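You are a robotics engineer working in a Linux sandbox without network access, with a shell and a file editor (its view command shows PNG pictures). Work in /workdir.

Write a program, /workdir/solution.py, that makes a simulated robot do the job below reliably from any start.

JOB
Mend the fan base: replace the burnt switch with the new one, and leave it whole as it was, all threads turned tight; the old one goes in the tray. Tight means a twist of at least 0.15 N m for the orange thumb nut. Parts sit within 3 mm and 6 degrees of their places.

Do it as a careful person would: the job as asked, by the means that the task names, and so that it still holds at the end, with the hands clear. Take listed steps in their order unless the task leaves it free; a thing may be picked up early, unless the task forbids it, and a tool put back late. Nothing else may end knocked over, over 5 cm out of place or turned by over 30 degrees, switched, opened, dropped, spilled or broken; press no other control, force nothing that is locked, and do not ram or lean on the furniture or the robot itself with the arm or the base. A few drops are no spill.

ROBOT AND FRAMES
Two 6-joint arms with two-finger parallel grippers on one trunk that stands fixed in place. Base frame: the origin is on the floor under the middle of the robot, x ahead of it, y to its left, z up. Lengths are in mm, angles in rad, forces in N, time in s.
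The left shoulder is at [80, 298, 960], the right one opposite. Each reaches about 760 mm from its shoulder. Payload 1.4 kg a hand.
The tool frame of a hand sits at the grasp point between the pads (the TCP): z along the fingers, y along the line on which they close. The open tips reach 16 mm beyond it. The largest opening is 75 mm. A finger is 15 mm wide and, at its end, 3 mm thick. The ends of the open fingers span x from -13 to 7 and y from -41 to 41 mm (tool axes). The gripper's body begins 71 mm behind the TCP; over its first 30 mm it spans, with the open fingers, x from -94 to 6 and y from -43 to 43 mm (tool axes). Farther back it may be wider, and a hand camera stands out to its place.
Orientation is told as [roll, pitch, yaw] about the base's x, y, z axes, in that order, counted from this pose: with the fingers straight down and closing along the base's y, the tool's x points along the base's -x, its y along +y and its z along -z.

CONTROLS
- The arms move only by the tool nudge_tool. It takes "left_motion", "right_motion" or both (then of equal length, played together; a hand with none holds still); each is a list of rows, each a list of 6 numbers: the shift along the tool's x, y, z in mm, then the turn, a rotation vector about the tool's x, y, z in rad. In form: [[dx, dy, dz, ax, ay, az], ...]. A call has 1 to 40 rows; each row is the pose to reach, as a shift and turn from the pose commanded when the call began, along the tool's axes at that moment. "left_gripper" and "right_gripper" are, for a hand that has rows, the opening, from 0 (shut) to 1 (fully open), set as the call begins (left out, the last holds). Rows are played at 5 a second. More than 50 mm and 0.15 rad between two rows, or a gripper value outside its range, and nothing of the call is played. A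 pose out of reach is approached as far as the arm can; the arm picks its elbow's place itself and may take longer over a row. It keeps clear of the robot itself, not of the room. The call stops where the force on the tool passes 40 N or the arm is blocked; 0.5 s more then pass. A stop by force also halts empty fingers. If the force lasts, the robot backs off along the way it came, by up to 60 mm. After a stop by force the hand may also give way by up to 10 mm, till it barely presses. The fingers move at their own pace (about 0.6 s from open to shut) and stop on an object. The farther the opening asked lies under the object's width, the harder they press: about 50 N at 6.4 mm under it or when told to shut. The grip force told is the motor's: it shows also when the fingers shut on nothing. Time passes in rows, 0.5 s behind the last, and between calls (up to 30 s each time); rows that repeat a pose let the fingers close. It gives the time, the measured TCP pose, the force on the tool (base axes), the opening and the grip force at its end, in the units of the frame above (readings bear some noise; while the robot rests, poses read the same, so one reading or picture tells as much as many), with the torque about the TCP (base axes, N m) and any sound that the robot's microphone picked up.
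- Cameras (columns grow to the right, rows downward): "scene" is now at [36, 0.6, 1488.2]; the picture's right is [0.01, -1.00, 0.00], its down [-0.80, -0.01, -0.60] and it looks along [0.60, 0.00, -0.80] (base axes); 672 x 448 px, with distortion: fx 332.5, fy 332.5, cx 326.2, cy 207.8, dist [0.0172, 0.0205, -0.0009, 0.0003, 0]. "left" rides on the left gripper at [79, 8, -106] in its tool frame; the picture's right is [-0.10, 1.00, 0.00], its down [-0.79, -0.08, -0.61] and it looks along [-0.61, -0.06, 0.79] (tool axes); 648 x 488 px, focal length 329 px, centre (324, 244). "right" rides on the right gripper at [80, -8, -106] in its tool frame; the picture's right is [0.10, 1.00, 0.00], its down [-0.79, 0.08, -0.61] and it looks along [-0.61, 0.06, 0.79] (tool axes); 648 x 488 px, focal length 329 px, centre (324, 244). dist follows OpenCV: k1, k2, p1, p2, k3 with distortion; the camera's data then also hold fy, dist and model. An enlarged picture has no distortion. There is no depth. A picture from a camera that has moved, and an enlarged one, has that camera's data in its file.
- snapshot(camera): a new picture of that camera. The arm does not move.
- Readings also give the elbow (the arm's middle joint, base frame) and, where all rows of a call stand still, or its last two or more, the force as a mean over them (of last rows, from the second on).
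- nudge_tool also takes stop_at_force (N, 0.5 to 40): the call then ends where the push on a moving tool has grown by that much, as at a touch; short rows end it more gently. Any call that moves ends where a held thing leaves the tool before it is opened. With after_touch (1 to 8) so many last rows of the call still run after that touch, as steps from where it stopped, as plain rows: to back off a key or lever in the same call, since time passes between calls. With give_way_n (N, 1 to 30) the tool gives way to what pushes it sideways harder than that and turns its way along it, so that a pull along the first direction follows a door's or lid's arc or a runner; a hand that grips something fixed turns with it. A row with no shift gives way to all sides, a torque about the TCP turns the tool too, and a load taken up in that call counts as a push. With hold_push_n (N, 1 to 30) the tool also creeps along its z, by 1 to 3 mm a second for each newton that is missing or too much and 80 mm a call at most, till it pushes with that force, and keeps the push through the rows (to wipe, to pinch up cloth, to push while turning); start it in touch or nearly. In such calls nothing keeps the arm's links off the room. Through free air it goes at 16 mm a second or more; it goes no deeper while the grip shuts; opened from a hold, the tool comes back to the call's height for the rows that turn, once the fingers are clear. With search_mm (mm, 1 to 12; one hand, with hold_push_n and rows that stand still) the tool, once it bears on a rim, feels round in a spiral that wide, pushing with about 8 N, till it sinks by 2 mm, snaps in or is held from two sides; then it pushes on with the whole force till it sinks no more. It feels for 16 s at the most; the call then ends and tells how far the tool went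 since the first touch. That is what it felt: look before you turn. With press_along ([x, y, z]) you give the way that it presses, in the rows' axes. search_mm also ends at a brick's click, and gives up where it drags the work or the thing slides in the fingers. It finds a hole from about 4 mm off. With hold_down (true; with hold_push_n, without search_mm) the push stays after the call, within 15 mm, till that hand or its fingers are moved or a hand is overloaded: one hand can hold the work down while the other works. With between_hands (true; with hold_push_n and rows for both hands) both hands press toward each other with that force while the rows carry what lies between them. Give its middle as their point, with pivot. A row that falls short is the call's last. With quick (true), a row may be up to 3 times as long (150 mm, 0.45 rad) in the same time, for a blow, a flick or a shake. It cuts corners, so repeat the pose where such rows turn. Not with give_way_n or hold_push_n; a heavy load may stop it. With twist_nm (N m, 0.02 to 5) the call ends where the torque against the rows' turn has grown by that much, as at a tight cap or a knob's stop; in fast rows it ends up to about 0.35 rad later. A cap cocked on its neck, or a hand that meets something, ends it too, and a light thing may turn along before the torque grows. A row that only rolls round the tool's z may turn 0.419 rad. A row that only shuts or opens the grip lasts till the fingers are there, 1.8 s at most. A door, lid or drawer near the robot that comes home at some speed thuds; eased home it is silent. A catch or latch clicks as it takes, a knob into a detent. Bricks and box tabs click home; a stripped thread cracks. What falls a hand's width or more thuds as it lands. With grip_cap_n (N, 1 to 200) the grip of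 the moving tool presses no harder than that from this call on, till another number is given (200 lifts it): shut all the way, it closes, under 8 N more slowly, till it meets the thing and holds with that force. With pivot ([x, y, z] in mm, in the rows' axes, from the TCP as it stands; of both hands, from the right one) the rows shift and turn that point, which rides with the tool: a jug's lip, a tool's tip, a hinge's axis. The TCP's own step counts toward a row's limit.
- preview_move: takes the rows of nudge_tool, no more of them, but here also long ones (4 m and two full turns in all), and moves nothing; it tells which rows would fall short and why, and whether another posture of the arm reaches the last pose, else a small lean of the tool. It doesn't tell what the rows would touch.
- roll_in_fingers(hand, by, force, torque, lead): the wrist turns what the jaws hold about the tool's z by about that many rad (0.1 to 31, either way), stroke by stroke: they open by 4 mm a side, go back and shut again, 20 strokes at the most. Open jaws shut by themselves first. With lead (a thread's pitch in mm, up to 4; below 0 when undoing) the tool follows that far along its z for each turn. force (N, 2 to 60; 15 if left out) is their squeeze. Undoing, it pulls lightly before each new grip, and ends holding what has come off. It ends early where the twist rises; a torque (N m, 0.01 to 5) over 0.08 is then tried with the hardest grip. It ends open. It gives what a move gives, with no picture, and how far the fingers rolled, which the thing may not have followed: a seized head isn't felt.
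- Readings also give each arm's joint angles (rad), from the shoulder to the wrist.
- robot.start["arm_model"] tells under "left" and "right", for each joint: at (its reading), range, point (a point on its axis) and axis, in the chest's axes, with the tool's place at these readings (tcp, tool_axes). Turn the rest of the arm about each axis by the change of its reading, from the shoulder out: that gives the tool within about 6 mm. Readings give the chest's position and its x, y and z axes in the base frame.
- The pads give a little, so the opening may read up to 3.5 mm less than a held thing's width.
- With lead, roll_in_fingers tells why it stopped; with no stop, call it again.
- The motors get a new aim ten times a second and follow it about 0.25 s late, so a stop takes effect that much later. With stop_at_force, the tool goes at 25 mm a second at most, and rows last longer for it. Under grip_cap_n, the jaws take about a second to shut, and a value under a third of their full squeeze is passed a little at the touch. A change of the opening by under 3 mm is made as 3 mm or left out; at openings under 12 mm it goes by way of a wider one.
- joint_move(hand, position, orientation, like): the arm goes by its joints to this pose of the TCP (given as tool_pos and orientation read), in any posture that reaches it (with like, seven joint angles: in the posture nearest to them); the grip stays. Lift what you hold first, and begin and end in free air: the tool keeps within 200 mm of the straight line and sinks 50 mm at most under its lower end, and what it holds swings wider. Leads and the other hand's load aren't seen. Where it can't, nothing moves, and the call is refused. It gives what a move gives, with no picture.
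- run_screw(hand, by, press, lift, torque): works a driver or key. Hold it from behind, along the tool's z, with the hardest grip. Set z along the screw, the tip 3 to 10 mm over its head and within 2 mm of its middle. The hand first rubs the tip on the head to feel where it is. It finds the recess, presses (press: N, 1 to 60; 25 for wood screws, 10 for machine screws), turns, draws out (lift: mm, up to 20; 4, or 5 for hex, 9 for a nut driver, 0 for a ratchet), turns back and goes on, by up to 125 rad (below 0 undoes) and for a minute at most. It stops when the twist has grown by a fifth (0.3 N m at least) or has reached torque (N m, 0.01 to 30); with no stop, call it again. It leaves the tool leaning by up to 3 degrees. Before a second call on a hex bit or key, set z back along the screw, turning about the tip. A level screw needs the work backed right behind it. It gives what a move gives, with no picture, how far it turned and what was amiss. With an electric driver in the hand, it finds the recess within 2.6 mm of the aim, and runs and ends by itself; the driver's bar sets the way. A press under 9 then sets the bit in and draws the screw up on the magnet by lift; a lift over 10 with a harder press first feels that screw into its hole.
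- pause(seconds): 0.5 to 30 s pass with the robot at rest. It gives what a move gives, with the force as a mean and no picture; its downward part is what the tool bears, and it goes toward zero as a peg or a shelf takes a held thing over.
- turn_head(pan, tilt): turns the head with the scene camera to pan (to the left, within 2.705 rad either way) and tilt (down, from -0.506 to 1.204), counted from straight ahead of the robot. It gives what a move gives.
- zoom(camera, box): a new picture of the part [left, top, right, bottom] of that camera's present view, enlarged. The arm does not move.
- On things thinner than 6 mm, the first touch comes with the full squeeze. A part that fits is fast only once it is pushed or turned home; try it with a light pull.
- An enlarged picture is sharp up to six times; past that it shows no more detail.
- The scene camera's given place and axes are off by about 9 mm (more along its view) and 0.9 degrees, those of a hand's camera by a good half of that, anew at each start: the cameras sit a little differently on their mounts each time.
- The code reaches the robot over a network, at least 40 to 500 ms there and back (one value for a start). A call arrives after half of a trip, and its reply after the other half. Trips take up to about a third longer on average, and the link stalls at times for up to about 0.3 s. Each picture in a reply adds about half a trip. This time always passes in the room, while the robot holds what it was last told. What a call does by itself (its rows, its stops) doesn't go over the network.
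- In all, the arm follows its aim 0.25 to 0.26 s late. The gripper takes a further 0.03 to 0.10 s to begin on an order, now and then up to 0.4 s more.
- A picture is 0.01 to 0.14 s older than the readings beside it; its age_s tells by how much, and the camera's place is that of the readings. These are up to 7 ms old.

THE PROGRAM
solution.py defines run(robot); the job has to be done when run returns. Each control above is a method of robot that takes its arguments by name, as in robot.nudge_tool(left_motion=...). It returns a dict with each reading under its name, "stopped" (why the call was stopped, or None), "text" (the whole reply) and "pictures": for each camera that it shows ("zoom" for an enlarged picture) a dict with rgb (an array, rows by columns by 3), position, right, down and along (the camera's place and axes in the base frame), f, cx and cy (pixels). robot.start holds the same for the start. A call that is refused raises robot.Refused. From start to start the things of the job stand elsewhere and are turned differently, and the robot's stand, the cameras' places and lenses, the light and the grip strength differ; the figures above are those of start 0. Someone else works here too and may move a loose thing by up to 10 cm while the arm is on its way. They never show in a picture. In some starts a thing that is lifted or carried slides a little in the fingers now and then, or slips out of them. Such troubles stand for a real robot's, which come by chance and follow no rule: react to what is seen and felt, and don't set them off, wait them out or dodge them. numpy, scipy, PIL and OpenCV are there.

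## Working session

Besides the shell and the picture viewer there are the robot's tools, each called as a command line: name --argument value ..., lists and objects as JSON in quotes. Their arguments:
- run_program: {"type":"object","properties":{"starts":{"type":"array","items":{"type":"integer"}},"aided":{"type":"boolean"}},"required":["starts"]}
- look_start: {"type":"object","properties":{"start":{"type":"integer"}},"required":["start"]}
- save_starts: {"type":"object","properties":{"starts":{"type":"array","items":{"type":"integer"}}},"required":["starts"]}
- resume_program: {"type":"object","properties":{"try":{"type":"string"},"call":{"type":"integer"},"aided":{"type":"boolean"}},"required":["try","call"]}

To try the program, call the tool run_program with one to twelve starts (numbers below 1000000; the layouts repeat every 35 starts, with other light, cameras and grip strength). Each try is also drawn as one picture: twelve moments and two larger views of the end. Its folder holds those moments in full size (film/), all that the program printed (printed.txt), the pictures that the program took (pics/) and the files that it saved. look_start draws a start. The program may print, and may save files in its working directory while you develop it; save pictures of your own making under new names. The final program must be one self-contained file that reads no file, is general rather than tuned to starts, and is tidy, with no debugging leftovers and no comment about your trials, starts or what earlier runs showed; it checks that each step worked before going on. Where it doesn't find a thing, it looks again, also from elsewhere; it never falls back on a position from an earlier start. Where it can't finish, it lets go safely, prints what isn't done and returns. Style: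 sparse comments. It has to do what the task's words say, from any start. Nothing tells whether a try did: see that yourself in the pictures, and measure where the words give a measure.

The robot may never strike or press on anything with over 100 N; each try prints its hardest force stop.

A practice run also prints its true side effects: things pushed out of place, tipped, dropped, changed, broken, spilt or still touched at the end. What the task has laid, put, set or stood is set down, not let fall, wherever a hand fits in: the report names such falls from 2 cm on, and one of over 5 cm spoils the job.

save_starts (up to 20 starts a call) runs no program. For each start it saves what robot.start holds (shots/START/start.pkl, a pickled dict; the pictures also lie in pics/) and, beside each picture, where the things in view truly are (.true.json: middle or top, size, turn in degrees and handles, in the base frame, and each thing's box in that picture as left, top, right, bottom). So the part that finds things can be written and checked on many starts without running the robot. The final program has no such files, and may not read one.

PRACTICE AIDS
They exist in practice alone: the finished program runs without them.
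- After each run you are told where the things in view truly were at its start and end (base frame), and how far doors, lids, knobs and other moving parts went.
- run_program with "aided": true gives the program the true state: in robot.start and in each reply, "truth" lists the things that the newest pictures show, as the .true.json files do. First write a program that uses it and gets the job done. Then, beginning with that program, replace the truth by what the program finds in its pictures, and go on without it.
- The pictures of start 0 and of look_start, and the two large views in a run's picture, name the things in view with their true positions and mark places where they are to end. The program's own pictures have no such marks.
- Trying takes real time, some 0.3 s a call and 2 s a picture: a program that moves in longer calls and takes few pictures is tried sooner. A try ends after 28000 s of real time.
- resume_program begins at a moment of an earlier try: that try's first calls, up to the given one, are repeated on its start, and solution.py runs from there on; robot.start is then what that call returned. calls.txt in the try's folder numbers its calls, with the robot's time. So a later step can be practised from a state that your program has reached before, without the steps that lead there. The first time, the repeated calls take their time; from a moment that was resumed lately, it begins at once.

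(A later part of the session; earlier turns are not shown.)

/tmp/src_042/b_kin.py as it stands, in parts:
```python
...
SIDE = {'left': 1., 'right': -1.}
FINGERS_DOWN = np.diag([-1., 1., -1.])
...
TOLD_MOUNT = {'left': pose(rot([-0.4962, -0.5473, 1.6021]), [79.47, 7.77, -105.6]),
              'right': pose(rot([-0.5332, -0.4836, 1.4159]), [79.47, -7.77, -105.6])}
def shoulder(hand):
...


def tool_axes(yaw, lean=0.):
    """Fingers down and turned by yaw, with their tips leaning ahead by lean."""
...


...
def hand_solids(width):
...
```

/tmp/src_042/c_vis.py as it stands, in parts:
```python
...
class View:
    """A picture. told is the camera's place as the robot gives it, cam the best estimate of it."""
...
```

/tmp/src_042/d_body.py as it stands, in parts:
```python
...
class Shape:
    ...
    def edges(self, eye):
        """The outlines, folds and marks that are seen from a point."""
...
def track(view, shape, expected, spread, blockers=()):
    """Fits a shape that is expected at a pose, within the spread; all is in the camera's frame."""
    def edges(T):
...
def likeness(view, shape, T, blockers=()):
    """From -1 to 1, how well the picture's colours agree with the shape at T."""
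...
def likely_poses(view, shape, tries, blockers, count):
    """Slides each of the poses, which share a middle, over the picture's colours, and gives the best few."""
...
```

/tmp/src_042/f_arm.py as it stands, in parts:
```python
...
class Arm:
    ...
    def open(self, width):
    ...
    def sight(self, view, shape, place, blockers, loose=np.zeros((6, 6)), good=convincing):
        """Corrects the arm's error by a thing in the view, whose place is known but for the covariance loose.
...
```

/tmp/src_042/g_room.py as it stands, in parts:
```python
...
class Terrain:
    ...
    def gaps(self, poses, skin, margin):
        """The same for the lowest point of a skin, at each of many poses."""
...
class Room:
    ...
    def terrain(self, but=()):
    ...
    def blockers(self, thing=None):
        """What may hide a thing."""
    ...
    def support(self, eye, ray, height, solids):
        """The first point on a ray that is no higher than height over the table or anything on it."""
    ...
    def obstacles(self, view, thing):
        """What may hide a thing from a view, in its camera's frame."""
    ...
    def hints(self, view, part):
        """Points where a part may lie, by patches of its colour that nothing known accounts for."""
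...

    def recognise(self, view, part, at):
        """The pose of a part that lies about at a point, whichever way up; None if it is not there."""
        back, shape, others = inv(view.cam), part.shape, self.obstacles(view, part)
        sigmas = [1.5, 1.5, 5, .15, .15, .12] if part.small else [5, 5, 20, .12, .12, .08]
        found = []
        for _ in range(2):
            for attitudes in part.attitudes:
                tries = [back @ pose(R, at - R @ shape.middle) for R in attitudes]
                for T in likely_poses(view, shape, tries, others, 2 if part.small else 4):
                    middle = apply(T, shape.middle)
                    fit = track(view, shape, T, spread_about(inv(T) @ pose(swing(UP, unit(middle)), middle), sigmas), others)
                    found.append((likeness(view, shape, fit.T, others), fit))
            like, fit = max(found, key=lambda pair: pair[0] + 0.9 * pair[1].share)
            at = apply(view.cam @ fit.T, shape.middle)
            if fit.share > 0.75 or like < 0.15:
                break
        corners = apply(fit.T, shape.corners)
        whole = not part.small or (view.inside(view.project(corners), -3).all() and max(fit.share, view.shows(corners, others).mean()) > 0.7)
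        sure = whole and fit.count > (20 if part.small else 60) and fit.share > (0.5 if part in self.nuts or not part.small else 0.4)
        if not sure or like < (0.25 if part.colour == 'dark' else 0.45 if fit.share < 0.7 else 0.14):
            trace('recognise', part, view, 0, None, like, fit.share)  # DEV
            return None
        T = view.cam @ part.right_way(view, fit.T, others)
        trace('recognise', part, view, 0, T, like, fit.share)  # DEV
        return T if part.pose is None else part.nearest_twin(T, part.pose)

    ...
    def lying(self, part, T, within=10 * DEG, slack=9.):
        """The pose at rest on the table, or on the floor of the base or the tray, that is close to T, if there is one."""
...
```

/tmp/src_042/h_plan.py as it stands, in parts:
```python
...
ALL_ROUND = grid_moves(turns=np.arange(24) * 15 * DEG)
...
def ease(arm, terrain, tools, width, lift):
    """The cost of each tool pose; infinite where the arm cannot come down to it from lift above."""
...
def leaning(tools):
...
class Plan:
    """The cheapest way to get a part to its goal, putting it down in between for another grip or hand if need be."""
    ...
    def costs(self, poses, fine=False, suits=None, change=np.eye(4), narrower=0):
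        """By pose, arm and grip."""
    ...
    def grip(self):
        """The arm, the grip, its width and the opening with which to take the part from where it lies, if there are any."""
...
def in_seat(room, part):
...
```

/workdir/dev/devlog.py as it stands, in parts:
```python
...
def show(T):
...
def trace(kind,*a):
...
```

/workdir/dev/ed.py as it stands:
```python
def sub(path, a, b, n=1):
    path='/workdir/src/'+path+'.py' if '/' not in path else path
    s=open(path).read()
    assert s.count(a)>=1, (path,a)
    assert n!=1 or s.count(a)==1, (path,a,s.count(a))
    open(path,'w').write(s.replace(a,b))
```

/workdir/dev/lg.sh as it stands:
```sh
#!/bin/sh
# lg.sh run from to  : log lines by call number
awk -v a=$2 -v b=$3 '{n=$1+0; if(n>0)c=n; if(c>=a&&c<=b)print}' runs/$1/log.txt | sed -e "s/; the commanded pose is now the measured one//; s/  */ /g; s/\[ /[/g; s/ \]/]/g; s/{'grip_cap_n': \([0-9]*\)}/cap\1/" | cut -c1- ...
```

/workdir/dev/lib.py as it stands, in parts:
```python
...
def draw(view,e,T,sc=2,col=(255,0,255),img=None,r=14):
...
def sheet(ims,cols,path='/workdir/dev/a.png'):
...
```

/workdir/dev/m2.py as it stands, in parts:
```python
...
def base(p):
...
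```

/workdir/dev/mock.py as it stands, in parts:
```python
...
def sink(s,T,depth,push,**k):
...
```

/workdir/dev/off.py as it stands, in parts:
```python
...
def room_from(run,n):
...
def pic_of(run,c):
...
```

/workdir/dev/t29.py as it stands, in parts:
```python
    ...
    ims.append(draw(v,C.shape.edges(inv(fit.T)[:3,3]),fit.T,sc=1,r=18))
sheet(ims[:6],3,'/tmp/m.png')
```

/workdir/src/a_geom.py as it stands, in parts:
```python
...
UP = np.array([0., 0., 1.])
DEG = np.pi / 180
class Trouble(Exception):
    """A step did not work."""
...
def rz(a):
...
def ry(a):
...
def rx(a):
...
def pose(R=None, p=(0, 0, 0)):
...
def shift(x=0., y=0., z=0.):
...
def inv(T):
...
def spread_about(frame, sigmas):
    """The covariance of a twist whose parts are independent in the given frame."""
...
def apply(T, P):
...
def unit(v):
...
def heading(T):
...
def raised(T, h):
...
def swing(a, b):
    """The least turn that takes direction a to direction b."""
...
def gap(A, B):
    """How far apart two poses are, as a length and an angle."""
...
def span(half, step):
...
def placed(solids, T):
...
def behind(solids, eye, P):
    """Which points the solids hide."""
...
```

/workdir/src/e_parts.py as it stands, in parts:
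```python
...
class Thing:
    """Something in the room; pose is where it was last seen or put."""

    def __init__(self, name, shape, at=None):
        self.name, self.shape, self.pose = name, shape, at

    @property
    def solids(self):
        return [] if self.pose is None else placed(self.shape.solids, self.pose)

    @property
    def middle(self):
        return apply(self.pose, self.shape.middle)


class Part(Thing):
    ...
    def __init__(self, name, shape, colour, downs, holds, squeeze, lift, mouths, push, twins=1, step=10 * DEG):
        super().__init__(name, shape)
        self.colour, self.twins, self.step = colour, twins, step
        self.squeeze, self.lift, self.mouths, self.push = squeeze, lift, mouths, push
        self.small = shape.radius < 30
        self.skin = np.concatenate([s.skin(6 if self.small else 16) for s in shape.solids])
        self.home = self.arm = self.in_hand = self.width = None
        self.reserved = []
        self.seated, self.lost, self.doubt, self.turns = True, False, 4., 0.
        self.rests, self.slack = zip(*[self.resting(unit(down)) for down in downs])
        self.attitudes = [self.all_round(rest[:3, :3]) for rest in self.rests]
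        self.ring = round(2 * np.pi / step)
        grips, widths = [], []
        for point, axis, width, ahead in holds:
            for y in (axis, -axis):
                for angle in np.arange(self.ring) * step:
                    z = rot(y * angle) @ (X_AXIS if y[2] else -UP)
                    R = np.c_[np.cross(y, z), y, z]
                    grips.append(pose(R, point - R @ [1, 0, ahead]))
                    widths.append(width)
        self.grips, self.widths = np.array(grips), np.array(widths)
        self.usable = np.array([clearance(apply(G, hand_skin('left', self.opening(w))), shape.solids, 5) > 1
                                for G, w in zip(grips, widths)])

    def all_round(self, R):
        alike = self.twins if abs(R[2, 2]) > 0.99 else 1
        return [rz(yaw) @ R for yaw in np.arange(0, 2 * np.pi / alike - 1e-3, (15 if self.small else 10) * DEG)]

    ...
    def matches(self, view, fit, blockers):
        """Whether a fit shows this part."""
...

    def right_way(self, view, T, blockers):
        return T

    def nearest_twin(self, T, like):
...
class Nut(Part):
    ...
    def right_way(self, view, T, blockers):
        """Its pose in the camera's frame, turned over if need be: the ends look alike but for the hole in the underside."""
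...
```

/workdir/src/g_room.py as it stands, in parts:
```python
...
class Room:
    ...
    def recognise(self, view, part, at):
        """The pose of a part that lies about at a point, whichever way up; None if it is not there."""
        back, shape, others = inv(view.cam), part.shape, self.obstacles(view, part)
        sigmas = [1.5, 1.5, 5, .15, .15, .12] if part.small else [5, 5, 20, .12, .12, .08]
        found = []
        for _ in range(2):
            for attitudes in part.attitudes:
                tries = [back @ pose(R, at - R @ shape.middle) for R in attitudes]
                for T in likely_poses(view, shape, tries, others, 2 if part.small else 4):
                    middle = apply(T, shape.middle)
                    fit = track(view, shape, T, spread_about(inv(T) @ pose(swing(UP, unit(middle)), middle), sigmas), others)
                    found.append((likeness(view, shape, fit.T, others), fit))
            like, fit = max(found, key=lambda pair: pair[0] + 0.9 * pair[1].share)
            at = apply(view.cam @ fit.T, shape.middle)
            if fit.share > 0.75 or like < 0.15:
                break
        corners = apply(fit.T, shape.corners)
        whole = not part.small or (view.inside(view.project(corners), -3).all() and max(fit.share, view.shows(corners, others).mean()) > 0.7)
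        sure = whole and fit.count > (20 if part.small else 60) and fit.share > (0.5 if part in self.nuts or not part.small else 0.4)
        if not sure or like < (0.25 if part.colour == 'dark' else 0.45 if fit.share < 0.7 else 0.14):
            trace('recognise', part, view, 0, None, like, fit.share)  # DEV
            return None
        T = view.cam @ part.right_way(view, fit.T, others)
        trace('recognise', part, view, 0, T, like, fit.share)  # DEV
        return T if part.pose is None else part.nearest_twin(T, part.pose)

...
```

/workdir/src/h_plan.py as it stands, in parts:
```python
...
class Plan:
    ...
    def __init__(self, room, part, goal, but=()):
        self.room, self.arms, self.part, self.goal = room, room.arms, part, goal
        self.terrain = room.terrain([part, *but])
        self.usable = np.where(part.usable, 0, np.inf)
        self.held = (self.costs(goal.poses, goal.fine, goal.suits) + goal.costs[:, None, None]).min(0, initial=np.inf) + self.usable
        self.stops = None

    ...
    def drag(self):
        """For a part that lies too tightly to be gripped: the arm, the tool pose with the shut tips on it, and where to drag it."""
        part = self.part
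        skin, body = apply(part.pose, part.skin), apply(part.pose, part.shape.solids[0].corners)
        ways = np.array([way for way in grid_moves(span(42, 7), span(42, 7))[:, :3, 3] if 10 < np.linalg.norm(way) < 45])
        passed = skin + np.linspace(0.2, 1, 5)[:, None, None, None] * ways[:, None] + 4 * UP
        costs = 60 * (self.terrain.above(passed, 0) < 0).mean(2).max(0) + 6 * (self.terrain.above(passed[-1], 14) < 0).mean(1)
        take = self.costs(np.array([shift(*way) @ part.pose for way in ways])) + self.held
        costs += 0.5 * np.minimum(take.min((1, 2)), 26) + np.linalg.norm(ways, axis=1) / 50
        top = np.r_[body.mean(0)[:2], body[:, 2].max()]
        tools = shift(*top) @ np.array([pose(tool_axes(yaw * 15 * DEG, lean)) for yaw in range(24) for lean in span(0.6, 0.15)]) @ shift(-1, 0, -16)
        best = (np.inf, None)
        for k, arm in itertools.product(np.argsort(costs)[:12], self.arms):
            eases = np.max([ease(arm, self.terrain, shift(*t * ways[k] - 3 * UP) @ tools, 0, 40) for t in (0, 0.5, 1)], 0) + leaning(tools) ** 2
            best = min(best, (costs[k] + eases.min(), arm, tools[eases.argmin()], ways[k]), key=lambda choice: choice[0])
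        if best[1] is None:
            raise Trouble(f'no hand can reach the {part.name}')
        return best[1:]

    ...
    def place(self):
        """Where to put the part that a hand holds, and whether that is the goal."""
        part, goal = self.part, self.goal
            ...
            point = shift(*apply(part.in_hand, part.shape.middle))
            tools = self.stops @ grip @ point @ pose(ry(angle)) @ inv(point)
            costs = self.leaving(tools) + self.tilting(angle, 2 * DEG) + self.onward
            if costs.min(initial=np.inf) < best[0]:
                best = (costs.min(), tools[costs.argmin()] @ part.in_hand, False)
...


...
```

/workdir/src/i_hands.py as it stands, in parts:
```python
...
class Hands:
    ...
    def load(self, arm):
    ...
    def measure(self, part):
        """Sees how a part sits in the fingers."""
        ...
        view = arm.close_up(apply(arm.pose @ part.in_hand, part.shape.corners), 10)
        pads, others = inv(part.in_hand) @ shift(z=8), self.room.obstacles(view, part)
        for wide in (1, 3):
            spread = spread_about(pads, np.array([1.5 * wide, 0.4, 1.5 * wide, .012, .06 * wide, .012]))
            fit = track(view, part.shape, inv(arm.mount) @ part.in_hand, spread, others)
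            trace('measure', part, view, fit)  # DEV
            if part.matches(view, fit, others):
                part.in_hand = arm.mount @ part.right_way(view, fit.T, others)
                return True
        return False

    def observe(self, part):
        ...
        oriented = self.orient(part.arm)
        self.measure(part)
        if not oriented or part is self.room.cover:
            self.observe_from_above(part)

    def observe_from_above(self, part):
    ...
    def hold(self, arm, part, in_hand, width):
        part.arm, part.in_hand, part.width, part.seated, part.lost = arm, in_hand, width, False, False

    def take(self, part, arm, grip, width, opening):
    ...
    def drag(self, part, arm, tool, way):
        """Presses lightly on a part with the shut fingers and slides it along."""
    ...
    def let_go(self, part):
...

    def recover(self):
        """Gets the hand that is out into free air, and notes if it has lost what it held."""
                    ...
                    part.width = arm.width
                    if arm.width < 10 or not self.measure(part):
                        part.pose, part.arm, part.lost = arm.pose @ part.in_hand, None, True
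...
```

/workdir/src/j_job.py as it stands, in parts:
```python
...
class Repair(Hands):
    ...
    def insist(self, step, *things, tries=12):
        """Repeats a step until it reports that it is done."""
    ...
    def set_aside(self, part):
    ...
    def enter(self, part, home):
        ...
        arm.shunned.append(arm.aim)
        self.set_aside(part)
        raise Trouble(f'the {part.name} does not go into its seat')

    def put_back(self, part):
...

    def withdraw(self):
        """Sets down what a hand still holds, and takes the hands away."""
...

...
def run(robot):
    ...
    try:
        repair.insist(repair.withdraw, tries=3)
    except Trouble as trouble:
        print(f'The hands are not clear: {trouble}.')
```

```bash
cd /workdir; cat > dev/t30.py <<'E'
exec(open('/workdir/dev/off.py').read())
R=room_from('043_start112',6); P=R.new
print('base',R.base.pose[:3,3].round(0),np.degrees(heading(R.base.pose)).round(1), [a.error.round(3) for a in R.arms])
print('shoulders in F',[apply(inv(R.base.pose),shoulder(h)).round(0) for h in SIDE])
T=inv(R.base.pose)@P.pose; print(T.round(2))
L=R.lying(P,P.pose,20*DEG,15)
for x,y,yaw in ((113.3,-40,0),(117,-37,-6)):
    W=inv(R.base.pose)@L; W=pose(rz(np.radians(90+yaw)-np.arctan2(W[1,0],W[0,0]))@W[:3,:3],(x,y,8.2)); P.pose=R.base.pose@W; P.lost=False
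    ter=R.terrain([P]); body=apply(P.pose,P.shape.solids[0].corners); top=np.r_[body.mean(0)[:2],body[:,2].max()]
    print('top F',apply(inv(R.base.pose),top).round(1))
    Rs=[];par=[]
    for az in np.arange(0,360,10):
        for lean in np.arange(0,71,5):
            for roll in np.arange(0,360,15):
                Rs.append(pose(rz(np.radians(az))@ry(-np.radians(lean))@rz(np.radians(roll-az))@FINGERS_DOWN)); par.append((az,lean,roll))
    tools=shift(*top)@np.array(Rs)@shift(-1,0,-16); par=np.array(par)
    for A in R.arms:
        A.shunned=[]
        for lift in (40,15):
            c=ease(A,ter,raised(tools,-3),0,lift); k=np.argsort(c)[:6]
            print(A.hand,lift,np.isfinite(c).sum(),[(tuple(par[i].tolist()),round(float(c[i]),1)) for i in k if np.isfinite(c[i])])
    pl=Plan(R,P,in_seat(R,P)); g=pl.grip(); print('grip',g and (g[0].hand,g[2],g[3]))
E
python dev/t30.py
```

```text
base [493. 144. 726.] -0.8 [array([  0.02,  -0.01,   0.01,  -0.01,   0.03,   0.01,  14.01,  -3.09, -16.15]), array([ -0.02,  -0.04,   0.01,   0.01,  -0.01,  -0.1 ,   6.75,   6.17, -29.39])]
shoulders in F [array([-435.,  150.,  234.]), array([-427., -450.,  234.])]
[[  0.03  -0.     1.   107.19]
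 [  1.    -0.    -0.03 -49.33]
 [ -0.     1.    -0.     8.2 ]
 [  0.     0.     0.     1.  ]]
top F [121.3 -40.   16.2]
left 40 6 [((300, 30, 345), 4.0), ((310, 25, 0), 4.5), ((290, 40, 345), 6.4), ((290, 40, 0), 6.6), ((300, 30, 0), 7.0), ((310, 25, 345), 7.8)]
left 15 6 [((300, 30, 345), 4.0), ((310, 25, 0), 4.5), ((290, 40, 345), 6.4), ((290, 40, 0), 6.6), ((300, 30, 0), 7.0), ((310, 25, 345), 7.8)]
right 40 0 []
right 15 0 []
grip ('left', np.float64(34.0), np.float64(48.0))
top F [125.  -37.8  16.2]
left 40 12 [((310, 30, 0), 2.8), ((290, 45, 345), 2.9), ((290, 45, 0), 3.0), ((320, 25, 0), 3.2), ((290, 40, 345), 3.2), ((290, 40, 0), 4.5)]
left 15 12 [((310, 30, 0), 2.8), ((290, 45, 345), 2.9), ((290, 45, 0), 3.0), ((320, 25, 0), 3.2), ((290, 40, 345), 3.2), ((290, 40, 0), 4.5)]
right 40 0 []
right 15 0 []
grip ('left', np.float64(34.0), np.float64(42.0))
```

```bash
cd /workdir; sh dev/lg.sh 041_start81 228 250 200; echo; sh dev/lg.sh 038_start62 205 222 200; cat dev/devlog.py | head -120
```

```text
 228 592 r n1 [0.5 1.7 80.5] lag [-1.7 0.2 -2.5] [-0.2 -0. 0.2] F [-1.9 -0.8 -3.2] M [-0.03 0. -0.03] w 30.7 
 229 593 r n1 [0.2 1.9 82.1] lag [-1.8 0.5 -3.9] [-0.2 -0. 0.2] F [-1.7 -0.5 -3.5] M [0. -0.03 0.02] w 30.7 
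 230 594 r n1 [0.1 2.2 84.4] lag [-1.6 0.8 -4.7] [-0.1 0.1 0.2] F [-0.9 -0.4 -4.6] M [-0.02 -0.03 0.02] w 30.7 
 231 596 r n1 [0.5 2. 86.] lag [-1.5 0.3 -6.1] [-0.2 0.2 0.2] F [1.2 -0.1 -4.2] M [0.02 -0.05 0.04] w 30.7 
 232 598 r n5 [0.8 3.8 113.] lag [-0. 1.5 -5.] [0.1 -0.3 0.2] F [-2.5 -1.5 -3.3] M [-0.01 -0.02 0.] w 23.9 {'stopped': 'stopped in row 5 (right hand): the held thing left the tool', 'stopped in row 5 
 233 TROUBLE the right arm: stopped in row 5 (right hand): the held thing left the tool
 234 600 r n2 g0 [0.7 4. 112.6] lag [0.1 0.2 -0.4] [0. 0. 0.] F [-2. -1. -2.8] M [-0.06 0.04 -0.01] w 23.9 cap40 
 235 measure battery 0.3 70 change [1.1 0.3 -1.4] [0.1 1.9 -0.] TRUE [0.7 4.9 79.] t2 err [-0.7 -3.1 43.5]
 235 likeness 0.19
 235 measure battery 0.28 71 change [2.1 0.7 -2.3] [0.9 -2.4 0.1] TRUE [0.7 4.9 79.] t2 err [-1.2 -4.8 44.2]
 235 likeness 0.16
 236 602 r n2 g34 [0.6 4.2 112.6] lag [0.2 0.4 -0.4] [0.1 -0.1 0.] F [-1.2 -0.1 -0.9] M [0. -0.03 0.02] w 33.9 
 237 604 r n1 [0.7 3.5 114.7] lag [-0.3 -0.2 -3.3] [-0. 0. 0.] F [-0.7 0.4 -1.4] M [-0.02 -0.03 0.] w 33.9 
 238 605 r n1 [0. 3.4 117.2] lag [-0.8 0.2 -3.9] [-0.1 0.2 0.] F [0.7 0.4 -1.1] M [0.03 -0.03 0.02] w 33.9 
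 239 606 r n1 [-0.3 2.9 120.1] lag [-1.4 0.1 -4.] [-0.1 0.2 0.1] F [0.2 0.1 -1.3] M [-0.02 -0.03 0.01] w 33.9 
 240 607 r n4 [-0.2 3. 136.2] lag [0.2 -0. -3.9] [0.1 -0.1 0.] F [0.3 1.1 -1.6] M [0.03 -0.02 -0.01] w 33.9 
 241 sight fan base 0.73 220 change [0.1 -0.5 -1.] [-0.11 -0. -0.08]
 241 search battery 0.5 
 242 615 r n29 [109.6 -371.1 289.8] lag [-0.7 -1.9 -0.4] [-0.9 0.3 0.4] F [-1.2 1.6 -1.5] M [-0.02 0.01 -0.01] w 33.9 
 244 REGISTER 0.738013698630137 431 [-0.8 0.3 1.2]
 244 search battery 0.5 
 245 recognise battery 0.55 0.83 [-0.3 5.1 70.] tilt 8.6 yaw -179.1 TRUE [-2.8 5.7 76.] t9 err [-0.5 1.6 18.3]
 245 PLAN battery from [-0.3 5.1 70.] tilt 8.6 yaw 0.9 right width 30.6 52.6 roll -7 lean 15 cost 2.45 
 246 627 r n29 g53 [-1.7 5.9 169.5] lag [-1.6 -2.9 0.9] [-0.4 0.3 -0.5] F [-2.4 -1. -0.2] M [-0.02 0. -0.03] w 52.9 
 247 sight fan base 0.87 206 change [-1. -0.5 1.6] [-0.1 0.01 0.03]
 248 sight battery 0.69 174 change [-1. -2. -0.5] [0.2 -0.76 0.05]
 248 likeness 0.76
 248 LOCATED battery [-1.7 6.1 70.5] tilt 8.7 yaw 0.9
 249 629 r n2 [-3.6 7.7 158.5] lag [-1.5 -1.9 2.4] [-0.5 0.1 -0.1] F [1.1 0.7 1.5] M [-0.02 0.01 -0.03] w 52.9 
 250 630 r n1 [-3.7 8.5 154.6] lag [-2. -2.7 1.5] [-0.6 0.3 -0.] F [-1.5 0.3 -1.3] M [-0.05 -0.01 -0.01] w 52.9 

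 205 530 l n1 [0.4 -1.7 82.7] lag [-1.7 -0.3 -3.1] [-0.3 0.5 0.4] F [-2.1 0.8 -5.7] M [0.01 -0.03 0.04] w 30.6 
 206 531 l n1 [0.7 -1.4 83.5] lag [-1.4 -0. -5.3] [-0.3 0.5 0.4] F [-1. -0.3 -5.] M [0.02 -0.01 0.04] w 30.6 
 207 532 l n1 [0.4 -1.8 86.1] lag [-1.7 -0.4 -5.7] [-0.2 0.6 0.4] F [-0.4 0.2 -4.7] M [-0.01 -0.02 0.04] w 30.6 
 208 534 l n5 [0.5 -1.6 114.1] lag [-1.5 -0.2 -3.6] [-0.4 0.3 0.5] F [1.4 0. 0.5] M [0.08 0.02 0.01] w 23.8 {'stopped': 'stopped in row 5 (left hand): the held thing left the tool', 'stopped in row 5 
 209 TROUBLE the left arm: stopped in row 5 (left hand): the held thing left the tool
 210 536 l n2 g0 [0.5 -1.8 113.9] lag [0. -0.2 -0.2] [-0.1 -0.1 -0.1] F [2.8 -0.6 0.8] M [0.01 0. 0.02] w 23.8 cap40 
 211 measure battery 0.26 49 change [-0.3 0. 0.1] [-0.3 -6.6 0.7] TRUE [0. 1. 67.] t0 err [1.3 -1.5 54.5]
 211 measure battery 0.3 63 change [5.9 0.1 -1.3] [-0.1 0.7 0.4] TRUE [0. 1. 67.] t0 err [1.3 3.7 55.9]
 211 likeness -0.0
 212 538 l n2 g34 [0.4 -1.8 113.8] lag [-0.1 -0.2 -0.3] [-0.1 0.1 -0.] F [1. -0.3 0.1] M [0.05 0.01 0.02] w 33.8 
 213 539 l n1 [1.2 -1.9 116.] lag [0.7 -0.3 -3.1] [-0.1 -0.1 0.] F [0.3 1.1 -1.] M [-0.02 0.01 0.03] w 33.8 
 214 540 l n1 [1.1 -2. 119.2] lag [0.6 -0.4 -2.9] [-0.1 0.1 -0.] F [0.4 -0.9 -1.6] M [0.03 -0.04 0.02] w 33.8 
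 215 540 l n1 [1.4 -2. 122.1] lag [0.9 -0.4 -3.] [-0.1 0.1 -0.] F [-0.5 0.6 -1.8] M [-0.02 -0.01 0.01] w 33.8 
 216 542 l n4 [1.5 -2. 138.5] lag [0.1 0. -3.6] [0.1 0.1 -0.] F [0.4 -0.2 -1.5] M [0. 0. 0.] w 33.8 
 217 sight fan base 0.73 242 change [-0.1 -0.4 -1.4] [0.04 0.01 -0.11]
 218 548 l n26 [-222. 246.7 289.9] lag [0.5 1.1 -0.4] [0.3 -0.1 -0.8] F [-0.7 -0.3 -1.2] M [0.01 -0.03 -0.02] w 33.8 
 221 recognise battery 0.14 0.71 
 222 recognise battery 0.13 0.61 
def wrap(a): return (a + np.pi) % (2 * np.pi) - np.pi
def tilt(T): return np.arccos(np.clip(T[2, 2], -1, 1))
HALF_TURN = pose(rz(np.pi))


import pickle, time, os, traceback
np.set_printoptions(precision=2,suppress=True,linewidth=220)
LOGF=open('log.txt','w')
ROOM=[None]
def log(*a):
    print(*a,file=LOGF,flush=True)
def FF():
    return np.eye(4) if ROOM[0] is None or ROOM[0].base.pose is None else ROOM[0].base.pose
def rel(T):
    return (inv(FF())@T)[:3,3]
def show(T):
    return f"{rel(T).round(1)} tilt {np.degrees(tilt(T)):.1f} yaw {np.degrees(heading(inv(FF())@T)):.1f}"
def tw(T):
    x=untwist(T); return f"{x[:3].round(1)} {np.degrees(x[3:]).round(1)}"
def overlay(tag,view,shape,T):
    if not DRAW: return
    im=np.ascontiguousarray(view.rgb[...,::-1]).copy()
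    e=shape.edges(inv(T)[:3,3]).seen(view,T)
    for u in view.project(apply(T,e.P)):
        if np.abs(u).max()<1e4: cv2.circle(im,tuple(int(x) for x in np.round(u*16)),14,(255,0,255),-1,cv2.LINE_AA,4)
    os.makedirs('ov',exist_ok=True); cv2.imwrite(f'ov/{CALLS[0]:04d}_{tag}.jpg',im)
DRAW=True
CALLS=[0]; TROUBLES=[]
def trace(kind,*a):
    c=f'{CALLS[0]:4d}'
    if kind=='send':
        arm,n,grip,opt=a; r=arm.reply
        extra={k:v for k,v in r.items() if not k.startswith(('left_','right_','chest','head p','truth','text','pictures')) and k!='t' and v is not None and 'joints allow' not in k}
        opt={k:v for k,v in opt.items() if 'gripper' not in k}
        log(f"{c} {r['t']:.0f} {arm.hand[0]} n{n}",'' if grip is None else f'g{grip:.0f}',rel(arm.pose).round(1),'lag',(arm.reading[:3,3]-arm.cmd[:3,3]).round(1),np.degrees(rotvec(arm.reading[:3,:3]@arm.cmd[:3,:3].T)).round(1),'F',arm.force.round(1),'M',arm.torque,'w',arm.width,opt or '',extra or '')
    elif kind=='sight':
        arm,view,fit,exp,shape=a
        tool=arm.true_of(view.reading); new=tool@arm.mount@exp@inv(fit.T)@inv(arm.mount)
        name=next((t.name for t in [ROOM[0].base,ROOM[0].tray]+ROOM[0].parts if t.shape is shape),'?')
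        log(c,'  sight',name,round(fit.share,2),fit.count,'change',(new[:3,3]-tool[:3,3]).round(1),np.degrees(rotvec(new[:3,:3]@tool[:3,:3].T)).round(2))
        if fit.count: overlay('sight',view,shape,fit.T)
    elif kind=='measure':
        part,view,fit=a
        log(c,'  measure',part.name,round(fit.share,2),fit.count,'change',tw(part.arm.mount@fit.T@inv(part.in_hand)),true_of(part,view.cam@fit.T)); overlay('measure',view,part.shape,fit.T)
    elif kind=='above':
        part,view,fit=a
        log(c,'  above',part.name,round(fit.share,2),fit.count,show(view.cam@fit.T),'was',show(part.arm.pose@part.in_hand),true_of(part,view.cam@fit.T)); overlay('above',view,part.shape,fit.T)
    elif kind=='hole': log(c,'    hole',round(a[1],2),round(float(a[2]),2))
    elif kind=='matches': log(c,'    likeness',round(a[2],2))
    elif kind=='mount': log(c,'mount',a[0].hand,a[1][:3,3],round(a[2],2))
    elif kind=='search':
        log(c,'search',a[0].name,round(a[1],2),'' if a[2] is None else show(a[2]))
        if a[2] is not None: overlay('search',a[3],a[0].shape,inv(a[3].cam)@a[2])
    elif kind=='recognise':
        part,view,score,T,like,share=a
        log(c,'recognise',part.name,round(like,2),round(share,2),'' if T is None else show(T)+true_of(part,T))
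        if T is not None: overlay('rec',view,part.shape,inv(view.cam)@T)
    elif kind=='plan':
        plan,cost,arm,G,w,op=a; T=plan.part.pose@G
        log(c,'PLAN',plan.part.name,'from',show(plan.part.pose),arm.hand,'width',w,op,'roll',round(np.degrees(T[2,1])),'lean',round(np.degrees(np.arcsin(-T[2,0]))),'cost',round(cost,2),'stops' if plan.stops is not None else '')
    elif kind=='trouble': log(c,'TROUBLE',a[0]); TROUBLES.append(CALLS[0])
    elif kind=='checkpoint': checkpoint(*a)
    else: log(c,kind.upper(),*[show(x) if isinstance(x,np.ndarray) and x.shape==(4,4) else x for x in a])
TRUTH=[None]; TF=[None]
TNAME={'near':'orange thumb nut','far':'orange thumb nut','cover':'cover','battery':'carrier','burnt':'burnt','new':'new switch'}
def truth_frame(robot):
    for t in robot.start.get('truth') or []:
        if t['name']=='black base cover': TF[0]=pose(rz((t['yaw']+90)*DEG),t['centre'][:2]+[740])
def true_of(part,T):
    if TRUTH[0] is None or TF[0] is None: return ''
    mine=apply(inv(FF())@T,part.shape.middle)
    c=[(apply(inv(TF[0]),t['centre']),t) for t in TRUTH[0] if TNAME[part.name.split()[0]] in t['name'] and 'centre' in t]
    if not c: return ''
    p,t=min(c,key=lambda x:np.linalg.norm(x[0]-mine))
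    return f" TRUE {p.round(1)} t{t.get('tilt')} err {(mine-p).round(1)}"
class Counted:
    def __init__(s,robot): s._r=robot
    def __getattr__(s,k):
        v=getattr(s._r,k)
        if k in('start','Refused'): return v
        def f(*a,**kw):
            r=v(*a,**kw); CALLS[0]+=1
            if 'truth' in r and k in('snapshot','zoom'): TRUTH[0]=r['truth']
            return r
        return f
PK=('pose','home','in_hand','width','seated','lost','turns','doubt')
def all_parts(R): return R.parts
def dump(R):
    return dict(calls=CALLS[0],head=R.head,table=R.table,bare=np.packbits(R.bare),top=np.packbits(R.top),field=np.packbits(R.field),tf=TF[0],things=[t.pose for t in (R.base,R.tray,R.leaflet)],
        clutter=[t.solids[0].corners for t in R.clutter],frame={k:v for k,v in R.frame.__dict__.items() if k in('f','c','h','w','told','cam','white','warmth')},
        parts=[dict({k:getattr(p,k,None) for k in PK},arm=p.arm and p.arm.hand,reserved=[s.corners for s in p.reserved]) for p in all_parts(R)],
        arms=[{k:v for k,v in A.__dict__.items() if k not in('robot','reply','frame')} for A in R.arms],
        frames=[{k:v for k,v in A.frame.__dict__.items() if k in('f','c','h','w','told','cam','white','warmth')} for A in R.arms])
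def bare_view(d):
    v=View.__new__(View); v.white=150; v.warmth=.03; v.__dict__.update(d); return v
def restore(R,d):
    TF[0]=d.get('tf'); CALLS[0]=d['calls']; R.head,R.table=d['head'],d['table']; n=R.bare.size
    R.bare,R.top,R.field=(np.unpackbits(d.get(k,d['top']))[:n].reshape(R.bare.shape)>0 for k in('bare','top','field'))
    for t,T in zip((R.base,R.tray,R.leaflet),d['things']): t.pose=T
    for c in d['clutter']: R.add_clutter(Solid(c))
    if len(d['parts'])==8: d['parts']=d['parts'][:3]+d['parts'][5:]
    R.frame=bare_view(d['frame'])
    for A,s,f in zip(R.arms,d['arms'],d['frames']): A.__dict__.update(s); A.frame=bare_view(f)
    for p,s in zip(all_parts(R),d['parts']):
        p.__dict__.update({k:v for k,v in s.items() if v is not None or k not in('turns','doubt')}); p.arm=next((A for A in R.arms if A.hand==s['arm']),None); p.reserved=[Solid(c) for c in s['reserved']]
def resync_all(R):
    for A in R.arms: A.take(R.robot.start); A.resync()
def checkpoint(step):
    log('CHECKPOINT',step,'call',CALLS[0]); pickle.dump(dict(dump(ROOM[0]),step=step),open(f'state{step}.pkl','wb'))
```

```bash
cd /workdir; cat > /tmp/e.py <<'E'
exec(open('/workdir/dev/ed.py').read())
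sub('i_hands','''        pads, others = inv(part.in_hand) @ shift(z=8), self.room.obstacles(view, part)
        for wide in (1, 3):
            spread = spread_about(pads, np.array([1.5 * wide, 0.4, 1.5 * wide, .012, .06 * wide, .012]))
            fit = track(view, part.shape, inv(arm.mount) @ part.in_hand, spread, others)
            trace('measure', part, view, fit)  # DEV
            if part.matches(view, fit, others):
                part.in_hand = arm.mount @ part.right_way(view, fit.T, others)
                return True
        return False
''','''        others = self.room.obstacles(view, part)

        def fit_near(held, slide, turn):
            spread = spread_about(inv(held) @ shift(z=8), [slide, 0.4, slide, .012, turn, .012])
            return track(view, part.shape, inv(arm.mount) @ held, spread, others)

        fit = fit_near(part.in_hand, 1.5, 0.06)
        if not part.matches(view, fit, others):
            fit = fit_near(part.in_hand, 4.5, 0.18)
        if fit.share < 0.45 and not part.small:
            swung = [shift(z=8) @ pose(ry(angle)) @ shift(z=2) @ part.in_hand for angle in span(80 * DEG, 20 * DEG)]
            far = max((fit_near(held, 7, 0.1) for held in swung), key=lambda fit: fit.share * fit.count)
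            fit = far if far.share > max(0.45, fit.share + 0.15) else fit
        trace('measure', part, view, fit)  # DEV
        seen = part.matches(view, fit, others)
        if seen:
            part.in_hand = arm.mount @ part.right_way(view, fit.T, others)
        return seen
''')
sub('i_hands','''        self.measure(part)
        if not oriented or''','''        self.measure(part)
        if part.slid:
            raise Trouble(f'the {part.name} has slid in the fingers')
        if not oriented or''')
sub('i_hands','''        part.arm, part.in_hand, part.width, part.seated, part.lost = arm, in_hand, width, False, False
''','''        part.arm, part.width, part.seated, part.lost = arm, width, False, False
        part.in_hand = part.as_gripped = in_hand
''')
sub('i_hands','''if arm.width < 10 or not self.measure(part):''','''if arm.width < 10 or not part.small or not self.measure(part):''')
sub('i_hands','''    def recover(self):''','''    def let_down(self, part):
        """Lowers a part by feel until something bears it, and lets go."""
        arm = part.arm
        arm.sink(arm.pose, arm.pose[2, 3] - self.room.table, 6, 4)
        if arm.force[2] < 6:
            raise Trouble(f'nothing bears the {part.name}')
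        self.let_go(part)

    def recover(self):''')
sub('e_parts','self.home = self.arm = self.in_hand = self.width = None','self.home = self.arm = self.in_hand = self.as_gripped = self.width = None')
sub('e_parts','''    def all_round(self, R):''','''    @property
    def slid(self):
        """Whether a large part has moved so far in the fingers that it may swing."""
        moved, turned_by = gap(inv(self.as_gripped), inv(self.in_hand))
        return not self.small and (moved > 13 or turned_by > 20 * DEG)

    def all_round(self, R):''')
sub('h_plan','''goal.suits) + goal.costs
        best = (ends''','''goal.suits) + (np.inf if goal.fine and part.slid else goal.costs)
        best = (ends''')
sub('h_plan','''@ pose(ry(angle)) @ inv(point)
''','''@ pose(ry(angle)) @ inv(point)
            tools[:, 2, 3] -= self.terrain.gaps(tools @ part.in_hand, part.shape.corners, 0)
''')
sub('h_plan','''        tools = shift(*top) @ np.array([pose(tool_axes(yaw * 15 * DEG, lean)) for yaw in range(24) for lean in span(0.6, 0.15)]) @ shift(-1, 0, -16)
        best = (np.inf, None)
        for k, arm in itertools.product(np.argsort(costs)[:12], self.arms):
            eases = np.max([ease(arm, self.terrain, shift(*t * ways[k] - 3 * UP) @ tools, 0, 40) for t in (0, 0.5, 1)], 0) + leaning(tools) ** 2
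            best = min(best, (costs[k] + eases.min(), arm, tools[eases.argmin()], ways[k]), key=lambda choice: choice[0])
''','''        leans = np.array([pose(ry(ahead) @ rx(aside) @ FINGERS_DOWN) for ahead in span(0.6, 0.1) for aside in span(0.75, 0.15)])
        pressing = (shift(*top - 3 * UP) @ ALL_ROUND[:, None] @ leans @ shift(-1, 0, -16)).reshape(-1, 4, 4)
        best = (np.inf, None)
        for arm in self.arms:
            first = ease(arm, self.terrain, pressing, 0, 40) + leaning(pressing) ** 2
            tools = pressing[np.argsort(first)[:min(60, np.isfinite(first).sum())]]
            for k in np.argsort(costs)[:40 * (len(tools) > 0)]:
                eases = np.max([ease(arm, self.terrain, shift(*t * ways[k]) @ tools, 0, 40) for t in (0, 0.5, 1)], 0) + leaning(tools) ** 2
                best = min(best, (costs[k] + eases.min(), arm, raised(tools[eases.argmin()], 3), ways[k]), key=lambda choice: choice[0])
''')
sub('j_job','''    def withdraw(self):''','''    def withdraw(self, set_down):''')
sub('j_job','''                self.set_aside(part)
                return False
        for arm''','''                set_down(part)
                return False
        for arm''')
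sub('j_job','''    try:
        repair.insist(repair.withdraw, tries=3)
    except Trouble as trouble:
        print(f'The hands are not clear: {trouble}.')''','''    for set_down in (repair.set_aside, repair.let_down):
        with contextlib.suppress(Trouble):
            return repair.insist(repair.withdraw, set_down, tries=3)
    print('The hands are not clear.')''')
sub('g_room','''        found = []
        for _ in range(2):
            for attitudes in part.attitudes:
                tries = [back @ pose(R, at - R @ shape.middle) for R in attitudes]
                for T in likely_poses(view, shape, tries, others, 2 if part.small else 4):
                    middle = apply(T, shape.middle)
                    fit = track(view, shape, T, spread_about(inv(T) @ pose(swing(UP, unit(middle)), middle), sigmas), others)
                    found.append((likeness(view, shape, fit.T, others), fit))
            like, fit = max(found, key=lambda pair: pair[0] + 0.9 * pair[1].share)
            at = apply(view.cam @ fit.T, shape.middle)
            if fit.share > 0.75 or like < 0.15:
                break
''','''        # A part beside something may seem to lie on it, so the table behind is tried as well.
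        eye, found = view.cam[:3, 3], []
        low = self.support(eye, at - eye, 8, [])
        beside = part.small and np.linalg.norm(low - at) > 6 and not behind(self.solids([part]), eye, low[None])[0]
        for point in [at, low, None] if beside else [at, None]:
            at = at if point is None else point
            for attitudes in part.attitudes:
                tries = [back @ pose(R, at - R @ shape.middle) for R in attitudes]
                for T in likely_poses(view, shape, tries, others, 2 if part.small else 4):
                    middle = apply(T, shape.middle)
                    fit = track(view, shape, T, spread_about(inv(T) @ pose(swing(UP, unit(middle)), middle), sigmas), others)
                    found.append((likeness(view, shape, fit.T, others), fit))
            like, fit = max(found, key=lambda pair: pair[0] + 0.9 * pair[1].share)
            at = apply(view.cam @ fit.T, shape.middle)
            if fit.share > 0.75 or like < 0.15:
                break
''')
E
python /tmp/e.py; sed -i "s/PK=('pose','home','in_hand',/PK=('pose','home','in_hand','as_gripped',/" dev/devlog.py; cat dev/main.py; cat dev/mock.py | head -70
```

```text
def run(robot):
    robot=Counted(robot); t0=time.process_time()
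    R=ROOM[0]=Room(robot); J=Repair(R); first=0; truth_frame(robot)
    if RESUME:
        d=pickle.load(open(RESUME,'rb')); restore(R,d); resync_all(R); first=d['step']
    try:
        for k,(name,*step) in enumerate(J.steps()):
            if k<first: continue
            if k>=LAST: break
            log('=====',k,name)
            J.insist(*step,tries=TRIES)
            checkpoint(k+1)
        J.insist(J.withdraw,tries=3)
        print('done',CALLS[0],'troubles',TROUBLES)
    except Exception as e:
        log(traceback.format_exc()); print('failed',k,CALLS[0],repr(e),TROUBLES)
    log('cpu',time.process_time()-t0)
exec(open('/workdir/dev/lib.py').read())
import time,io,os
src=open('/workdir/dev/devlog.py').read().replace("open('log.txt','w')","io.StringIO()")
exec(src)
DRAW=False
VERB=len(sys.argv)>1 and sys.argv[1]=='v'
notes=[]
def trace(kind,*a):
    if kind=='plan':
        plan,cost,arm,G,w,op=a; T=plan.part.pose@G; var='' if np.abs(plan.part.grips-G).max((1,2)).min()<1e-6 and op==plan.part.opening(w) else 'V'
        notes.append(f"{plan.part.name.split()[0][:4]}:{arm.hand[0]}{var}{np.degrees(np.arcsin(-T[2,0])):.0f}({cost:.1f})")
    elif kind=='place': notes.append(f">{rel(a[1])[0]:.0f},{rel(a[1])[1]:.0f}"+('' if a[2] else '*'))
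    elif kind=='trouble': notes.append(f'!!{a[0]}')
def send(s,commands,grip=None,**o):
    s.resting=False; s.cmd=s.reading=commands[-1]; s.rowsum=getattr(s,'rowsum',0)+len(commands)
    if grip is not None: s.width=grip
Arm.send=send
def sink(s,T,depth,push,**k):
    p=next(p for p in ROOM[0].parts if p.arm is s); s.force=np.array([0,0,push+.1]); s.heard='snap'
    d=8 if depth==30 else min(depth,max((s.pose@p.in_hand)[2,3]-p.home[2,3],0))
    s.follow([raised(s.pose,-d)]); return s.pose
Arm.sink=sink
Arm.feel_in=lambda s:None
Arm.relax=lambda s,*a:None
def orient(s,arm,view=None): arm.fixed_at=arm.pose; return True
Hands.orient=orient
def _loc(s,arm,p,w): s.room.note_seat(p); p.lost=False; return True
Hands.locate=_loc
Hands.measure=lambda s,*a:True
Hands.observe_from_above=lambda s,*a:True
def grasp(s,arm,part,width): arm.width=width
Hands.check_grip=grasp
Arm.pull=lambda s,f: f>10 or any(n.turns>5.5 and n.lost for n in ROOM[0].nuts)
Hands.locate_tray=lambda s,a:np.eye(4)
Repair.tighten=lambda s,*a:True
_turn=Repair.turn
def turn(s,nut,arm,stroke,f,**k):
    m=_turn(s,nut,arm,stroke,f,**k); return m[:-1] if k and nut.turns<0 else m
Repair.turn=turn
_sf=stroke_for
def stroke_for(room,nut):
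    a,st=_sf(room,nut); notes.append(f"{nut.name[:3]}:{a.hand[0]}{np.degrees(np.arcsin(-st[0][2,0])):.0f}/{8*(len(st)-1)}"); return a,st
def truth_of(k):
    tr={}
    for f in glob.glob(f'shots/{k}/pics/*.true.json'):
        d=json.load(open(f)); d=d if isinstance(d,list) else d.get('things',d)
        for t in d: tr[t['name']]=t
    return tr
def room_of(k):
    R=ROOM[0]=Room(FakeRobot(pickle.load(open(f'shots/{k}/start.pkl','rb'))))
    tr=truth_of(k); c=tr['black base cover']; F=pose(rz((c['yaw']+90)*DEG),c['centre'][:2]+[740])
    like=k if k<12 else 5 if c['yaw']<-100 else 0
    restore(R,pickle.load(open(f'runs/016_start{like}/state1.pkl','rb')))
    E=F@inv(R.base.pose); new=E@R.new.pose
    P=np.dstack(np.meshgrid(MAP_X,MAP_Y,[740.],indexing='ij')).reshape(len(MAP_X),-1,3)
    if k<12:
        back=cells(apply(inv(E),P)); R.bare,R.top=R.bare[back],R.top[back]
        for t in [R.tray,R.leaflet]+R.clutter: t.pose=E@t.pose
    else:
        Q=apply(inv(F),P); R.top=(Q[...,0]>-232)&(Q[...,0]<440)&(Q[...,1]>-590)&(Q[...,1]<610)&(P[...,0]>195)
        R.clutter=[]; R.add_clutter(block(26,55,0,11.5,(-109,-240)).at(F)); R.add_clutter(block(300,100,0,100,(50,-695)).at(F))
        R.tray.pose=pose(rz(tr['tray']['yaw']*DEG),tr['tray']['centre'][:2]+[740])
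        lf=tr.get('leaflet'); R.leaflet.pose=pose(rz((lf['yaw']+90)*DEG),lf['centre'][:2]+[740]) if lf else F@shift(240)
        sw=tr['new switch']; new=pose(rz(sw['yaw']*DEG)@rx(np.pi/2*(1 if k%2 else -1))); new[:3,3]=sw['centre']-new[:3,:3]@R.new.shape.middle
        R.bare=R.top&~(np.abs(Q[...,0]-100)<50)*(np.abs(Q[...,1])<110)|R.top&(np.abs(Q[...,1])>110)
    R.field=R.top; R.set_base(F); R.bare=R.bare&~footprint(R.fences())
    if k in(3,6): new[:3,3]=tr['new switch']['centre']-new[:3,:3]@R.new.shape.middle
    if k==6: new=shift(*tr['new switch']['centre'])@pose(rz(109*DEG)@ry(-.3)@rx(np.pi/2*np.sign(new[2,1])))@shift(*-R.new.shape.middle)
    if k in(5,7): new[:3,3]=(tr['new switch']['centre'] if k==5 else [597,115,748.2])-new[:3,:3]@R.new.shape.middle
    R.new.pose=new
```

```bash
cd /workdir; cat > /tmp/e.py <<'E'
exec(open('/workdir/dev/ed.py').read())
s=open('/workdir/src/g_room.py').read()
a=s.index("    def recognise(self"); b=s.index("        corners = apply(fit.T, shape.corners)")
s=s[:a]+'''    def recognise(self, view, part, at):
        """The pose of a part that lies about at a point, whichever way up; None if it is not there."""
        eye, shape, others = view.cam[:3, 3], part.shape, self.obstacles(view, part)
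        low = self.support(eye, at - eye, 8, [])
        # A part that lies beside something may seem to lie on it.
        beside = part.small and np.linalg.norm(low - at) > 6 and not behind(self.solids([part]), eye, low[None])[0]
        like, fit = part.best_fit(view, [at, low] if beside else [at], others)
        if fit.share < 0.75 and like > 0.15:
            like, fit = part.best_fit(view, [apply(view.cam @ fit.T, shape.middle)], others, [(like, fit)])
'''+s[b:]
open('/workdir/src/g_room.py','w').write(s)
sub('e_parts','''    def right_way(self, view, T, blockers):
        return T
''','''    def best_fit(self, view, points, blockers, rivals=()):
        """The likeness and the fit of the pose that best explains the picture round one of the points."""
        back, shape, found = inv(view.cam), self.shape, list(rivals)
        sigmas = [1.5, 1.5, 5, .15, .15, .12] if self.small else [5, 5, 20, .12, .12, .08]
        for at, attitudes in itertools.product(points, self.attitudes):
            tries = [back @ pose(R, at - R @ shape.middle) for R in attitudes]
            for T in likely_poses(view, shape, tries, blockers, 2 if self.small else 4):
                middle = apply(T, shape.middle)
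                fit = track(view, shape, T, spread_about(inv(T) @ pose(swing(UP, unit(middle)), middle), sigmas), blockers)
                found.append((likeness(view, shape, fit.T, blockers), fit))
        return max(found, key=lambda pair: pair[0] + 0.9 * pair[1].share)

    def right_way(self, view, T, blockers):
        return T
''')
E
python /tmp/e.py; sed -i 's/J.insist(J.withdraw,tries=3)/J.insist(J.withdraw,J.set_aside,tries=3)/' dev/main.py; grep -n "withdraw" dev/*.py | cut -c1-150
cat > dev/t31.py <<'E'
exec(open('/workdir/dev/off.py').read())
run='043_start112'; R=room_from(run,1); A=R.arms[1]; P=R.new; P.pose=None; P.lost=True
for n in R.nuts: n.seated=True; n.pose=n.home
ims=[]
for c in (19,30,33,36,80,94):
    v0=View(load(pic_of(run,c-1)),A.frame); v=View(load(pic_of(run,c)),A.frame)
    for w in (v0,v):
        w.reading=w.told@inv(TOLD_MOUNT[A.hand]); w.hand=placed(hand_solids(75),inv(A.mount))
    A.sight(v0,R.base.shape,R.base.pose,R.blockers(R.base)); v.cam=v0.cam
    h=R.hints(v0,P); t0=time.time()
    T=R.recognise(v,P,h[0])
    print(c,apply(inv(R.base.pose),h[0]).round(0),None if T is None else show(T),round(time.time()-t0,1))
    if T is not None: T=inv(v.cam)@T; ims.append(draw(v,P.shape.edges(inv(T)[:3,3]),T,sc=1,r=18))
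sheet(ims[:6],3,'/tmp/m.png')
E
python dev/t31.py
```

```text
dev/main.py:13:        J.insist(J.withdraw,J.set_aside,tries=3)
19 [ 96. -92.  43.] [111.9 -42.3   9.5] tilt 90.7 yaw 95.4 4.6
30 [111. -70.  20.] [113.8 -38.4   7.1] tilt 89.6 yaw 90.0 6.4
33 [ 98. -93.  41.] [113.5 -40.1   7.4] tilt 89.8 yaw 89.9 6.8
36 [  77. -108.   44.] None 4.8
80 [ 97. -92.  42.] [111.8 -42.4   9.6] tilt 90.8 yaw 95.7 4.2
94 [ 98. -93.  41.] [113.2 -40.8   7.7] tilt 89.9 yaw 90.0 6.9
```

```bash
cd /workdir; cat > dev/t32.py <<'E'
exec(open('/workdir/dev/off.py').read())
R=room_from('043_start112',6); P=R.new; L=R.lying(P,P.pose,20*DEG,15); e0=R.arms[0].error.copy()
for dx in (0,-8,-16,-24):
  for x,y,yaw in ((113.3,-40,0),(117,-37,-6)):
    A=R.arms[0]; A.error=e0.copy(); A.error[6]+=dx; A.shunned=[]
    W=inv(R.base.pose)@L; W=pose(rz(np.radians(90+yaw)-np.arctan2(W[1,0],W[0,0]))@W[:3,:3],(x,y,8.2)); P.pose=R.base.pose@W; P.lost=False
    out=[]
    for n in range(5):
        pl=Plan(R,P,in_seat(R,P)); g=pl.grip()
        if g: out.append('grip'); break
        t0=time.time()
        try: a,tool,way=pl.drag()
        except Trouble: out.append('none'); break
        out.append((a.hand[0],way[:2].round().tolist(),round(np.degrees(leaning(tool))),round(time.time()-t0,1))); P.pose=shift(*way)@P.pose
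    print(dx,x,out,flush=True)
E
python dev/t32.py
```

```text
0 113.3 ['grip']
0 117 ['grip']
-8 113.3 ['none']
-8 117 ['grip']
-16 113.3 ['none']
-16 117 ['grip']
-24 113.3 ['none']
-24 117 ['none']
```

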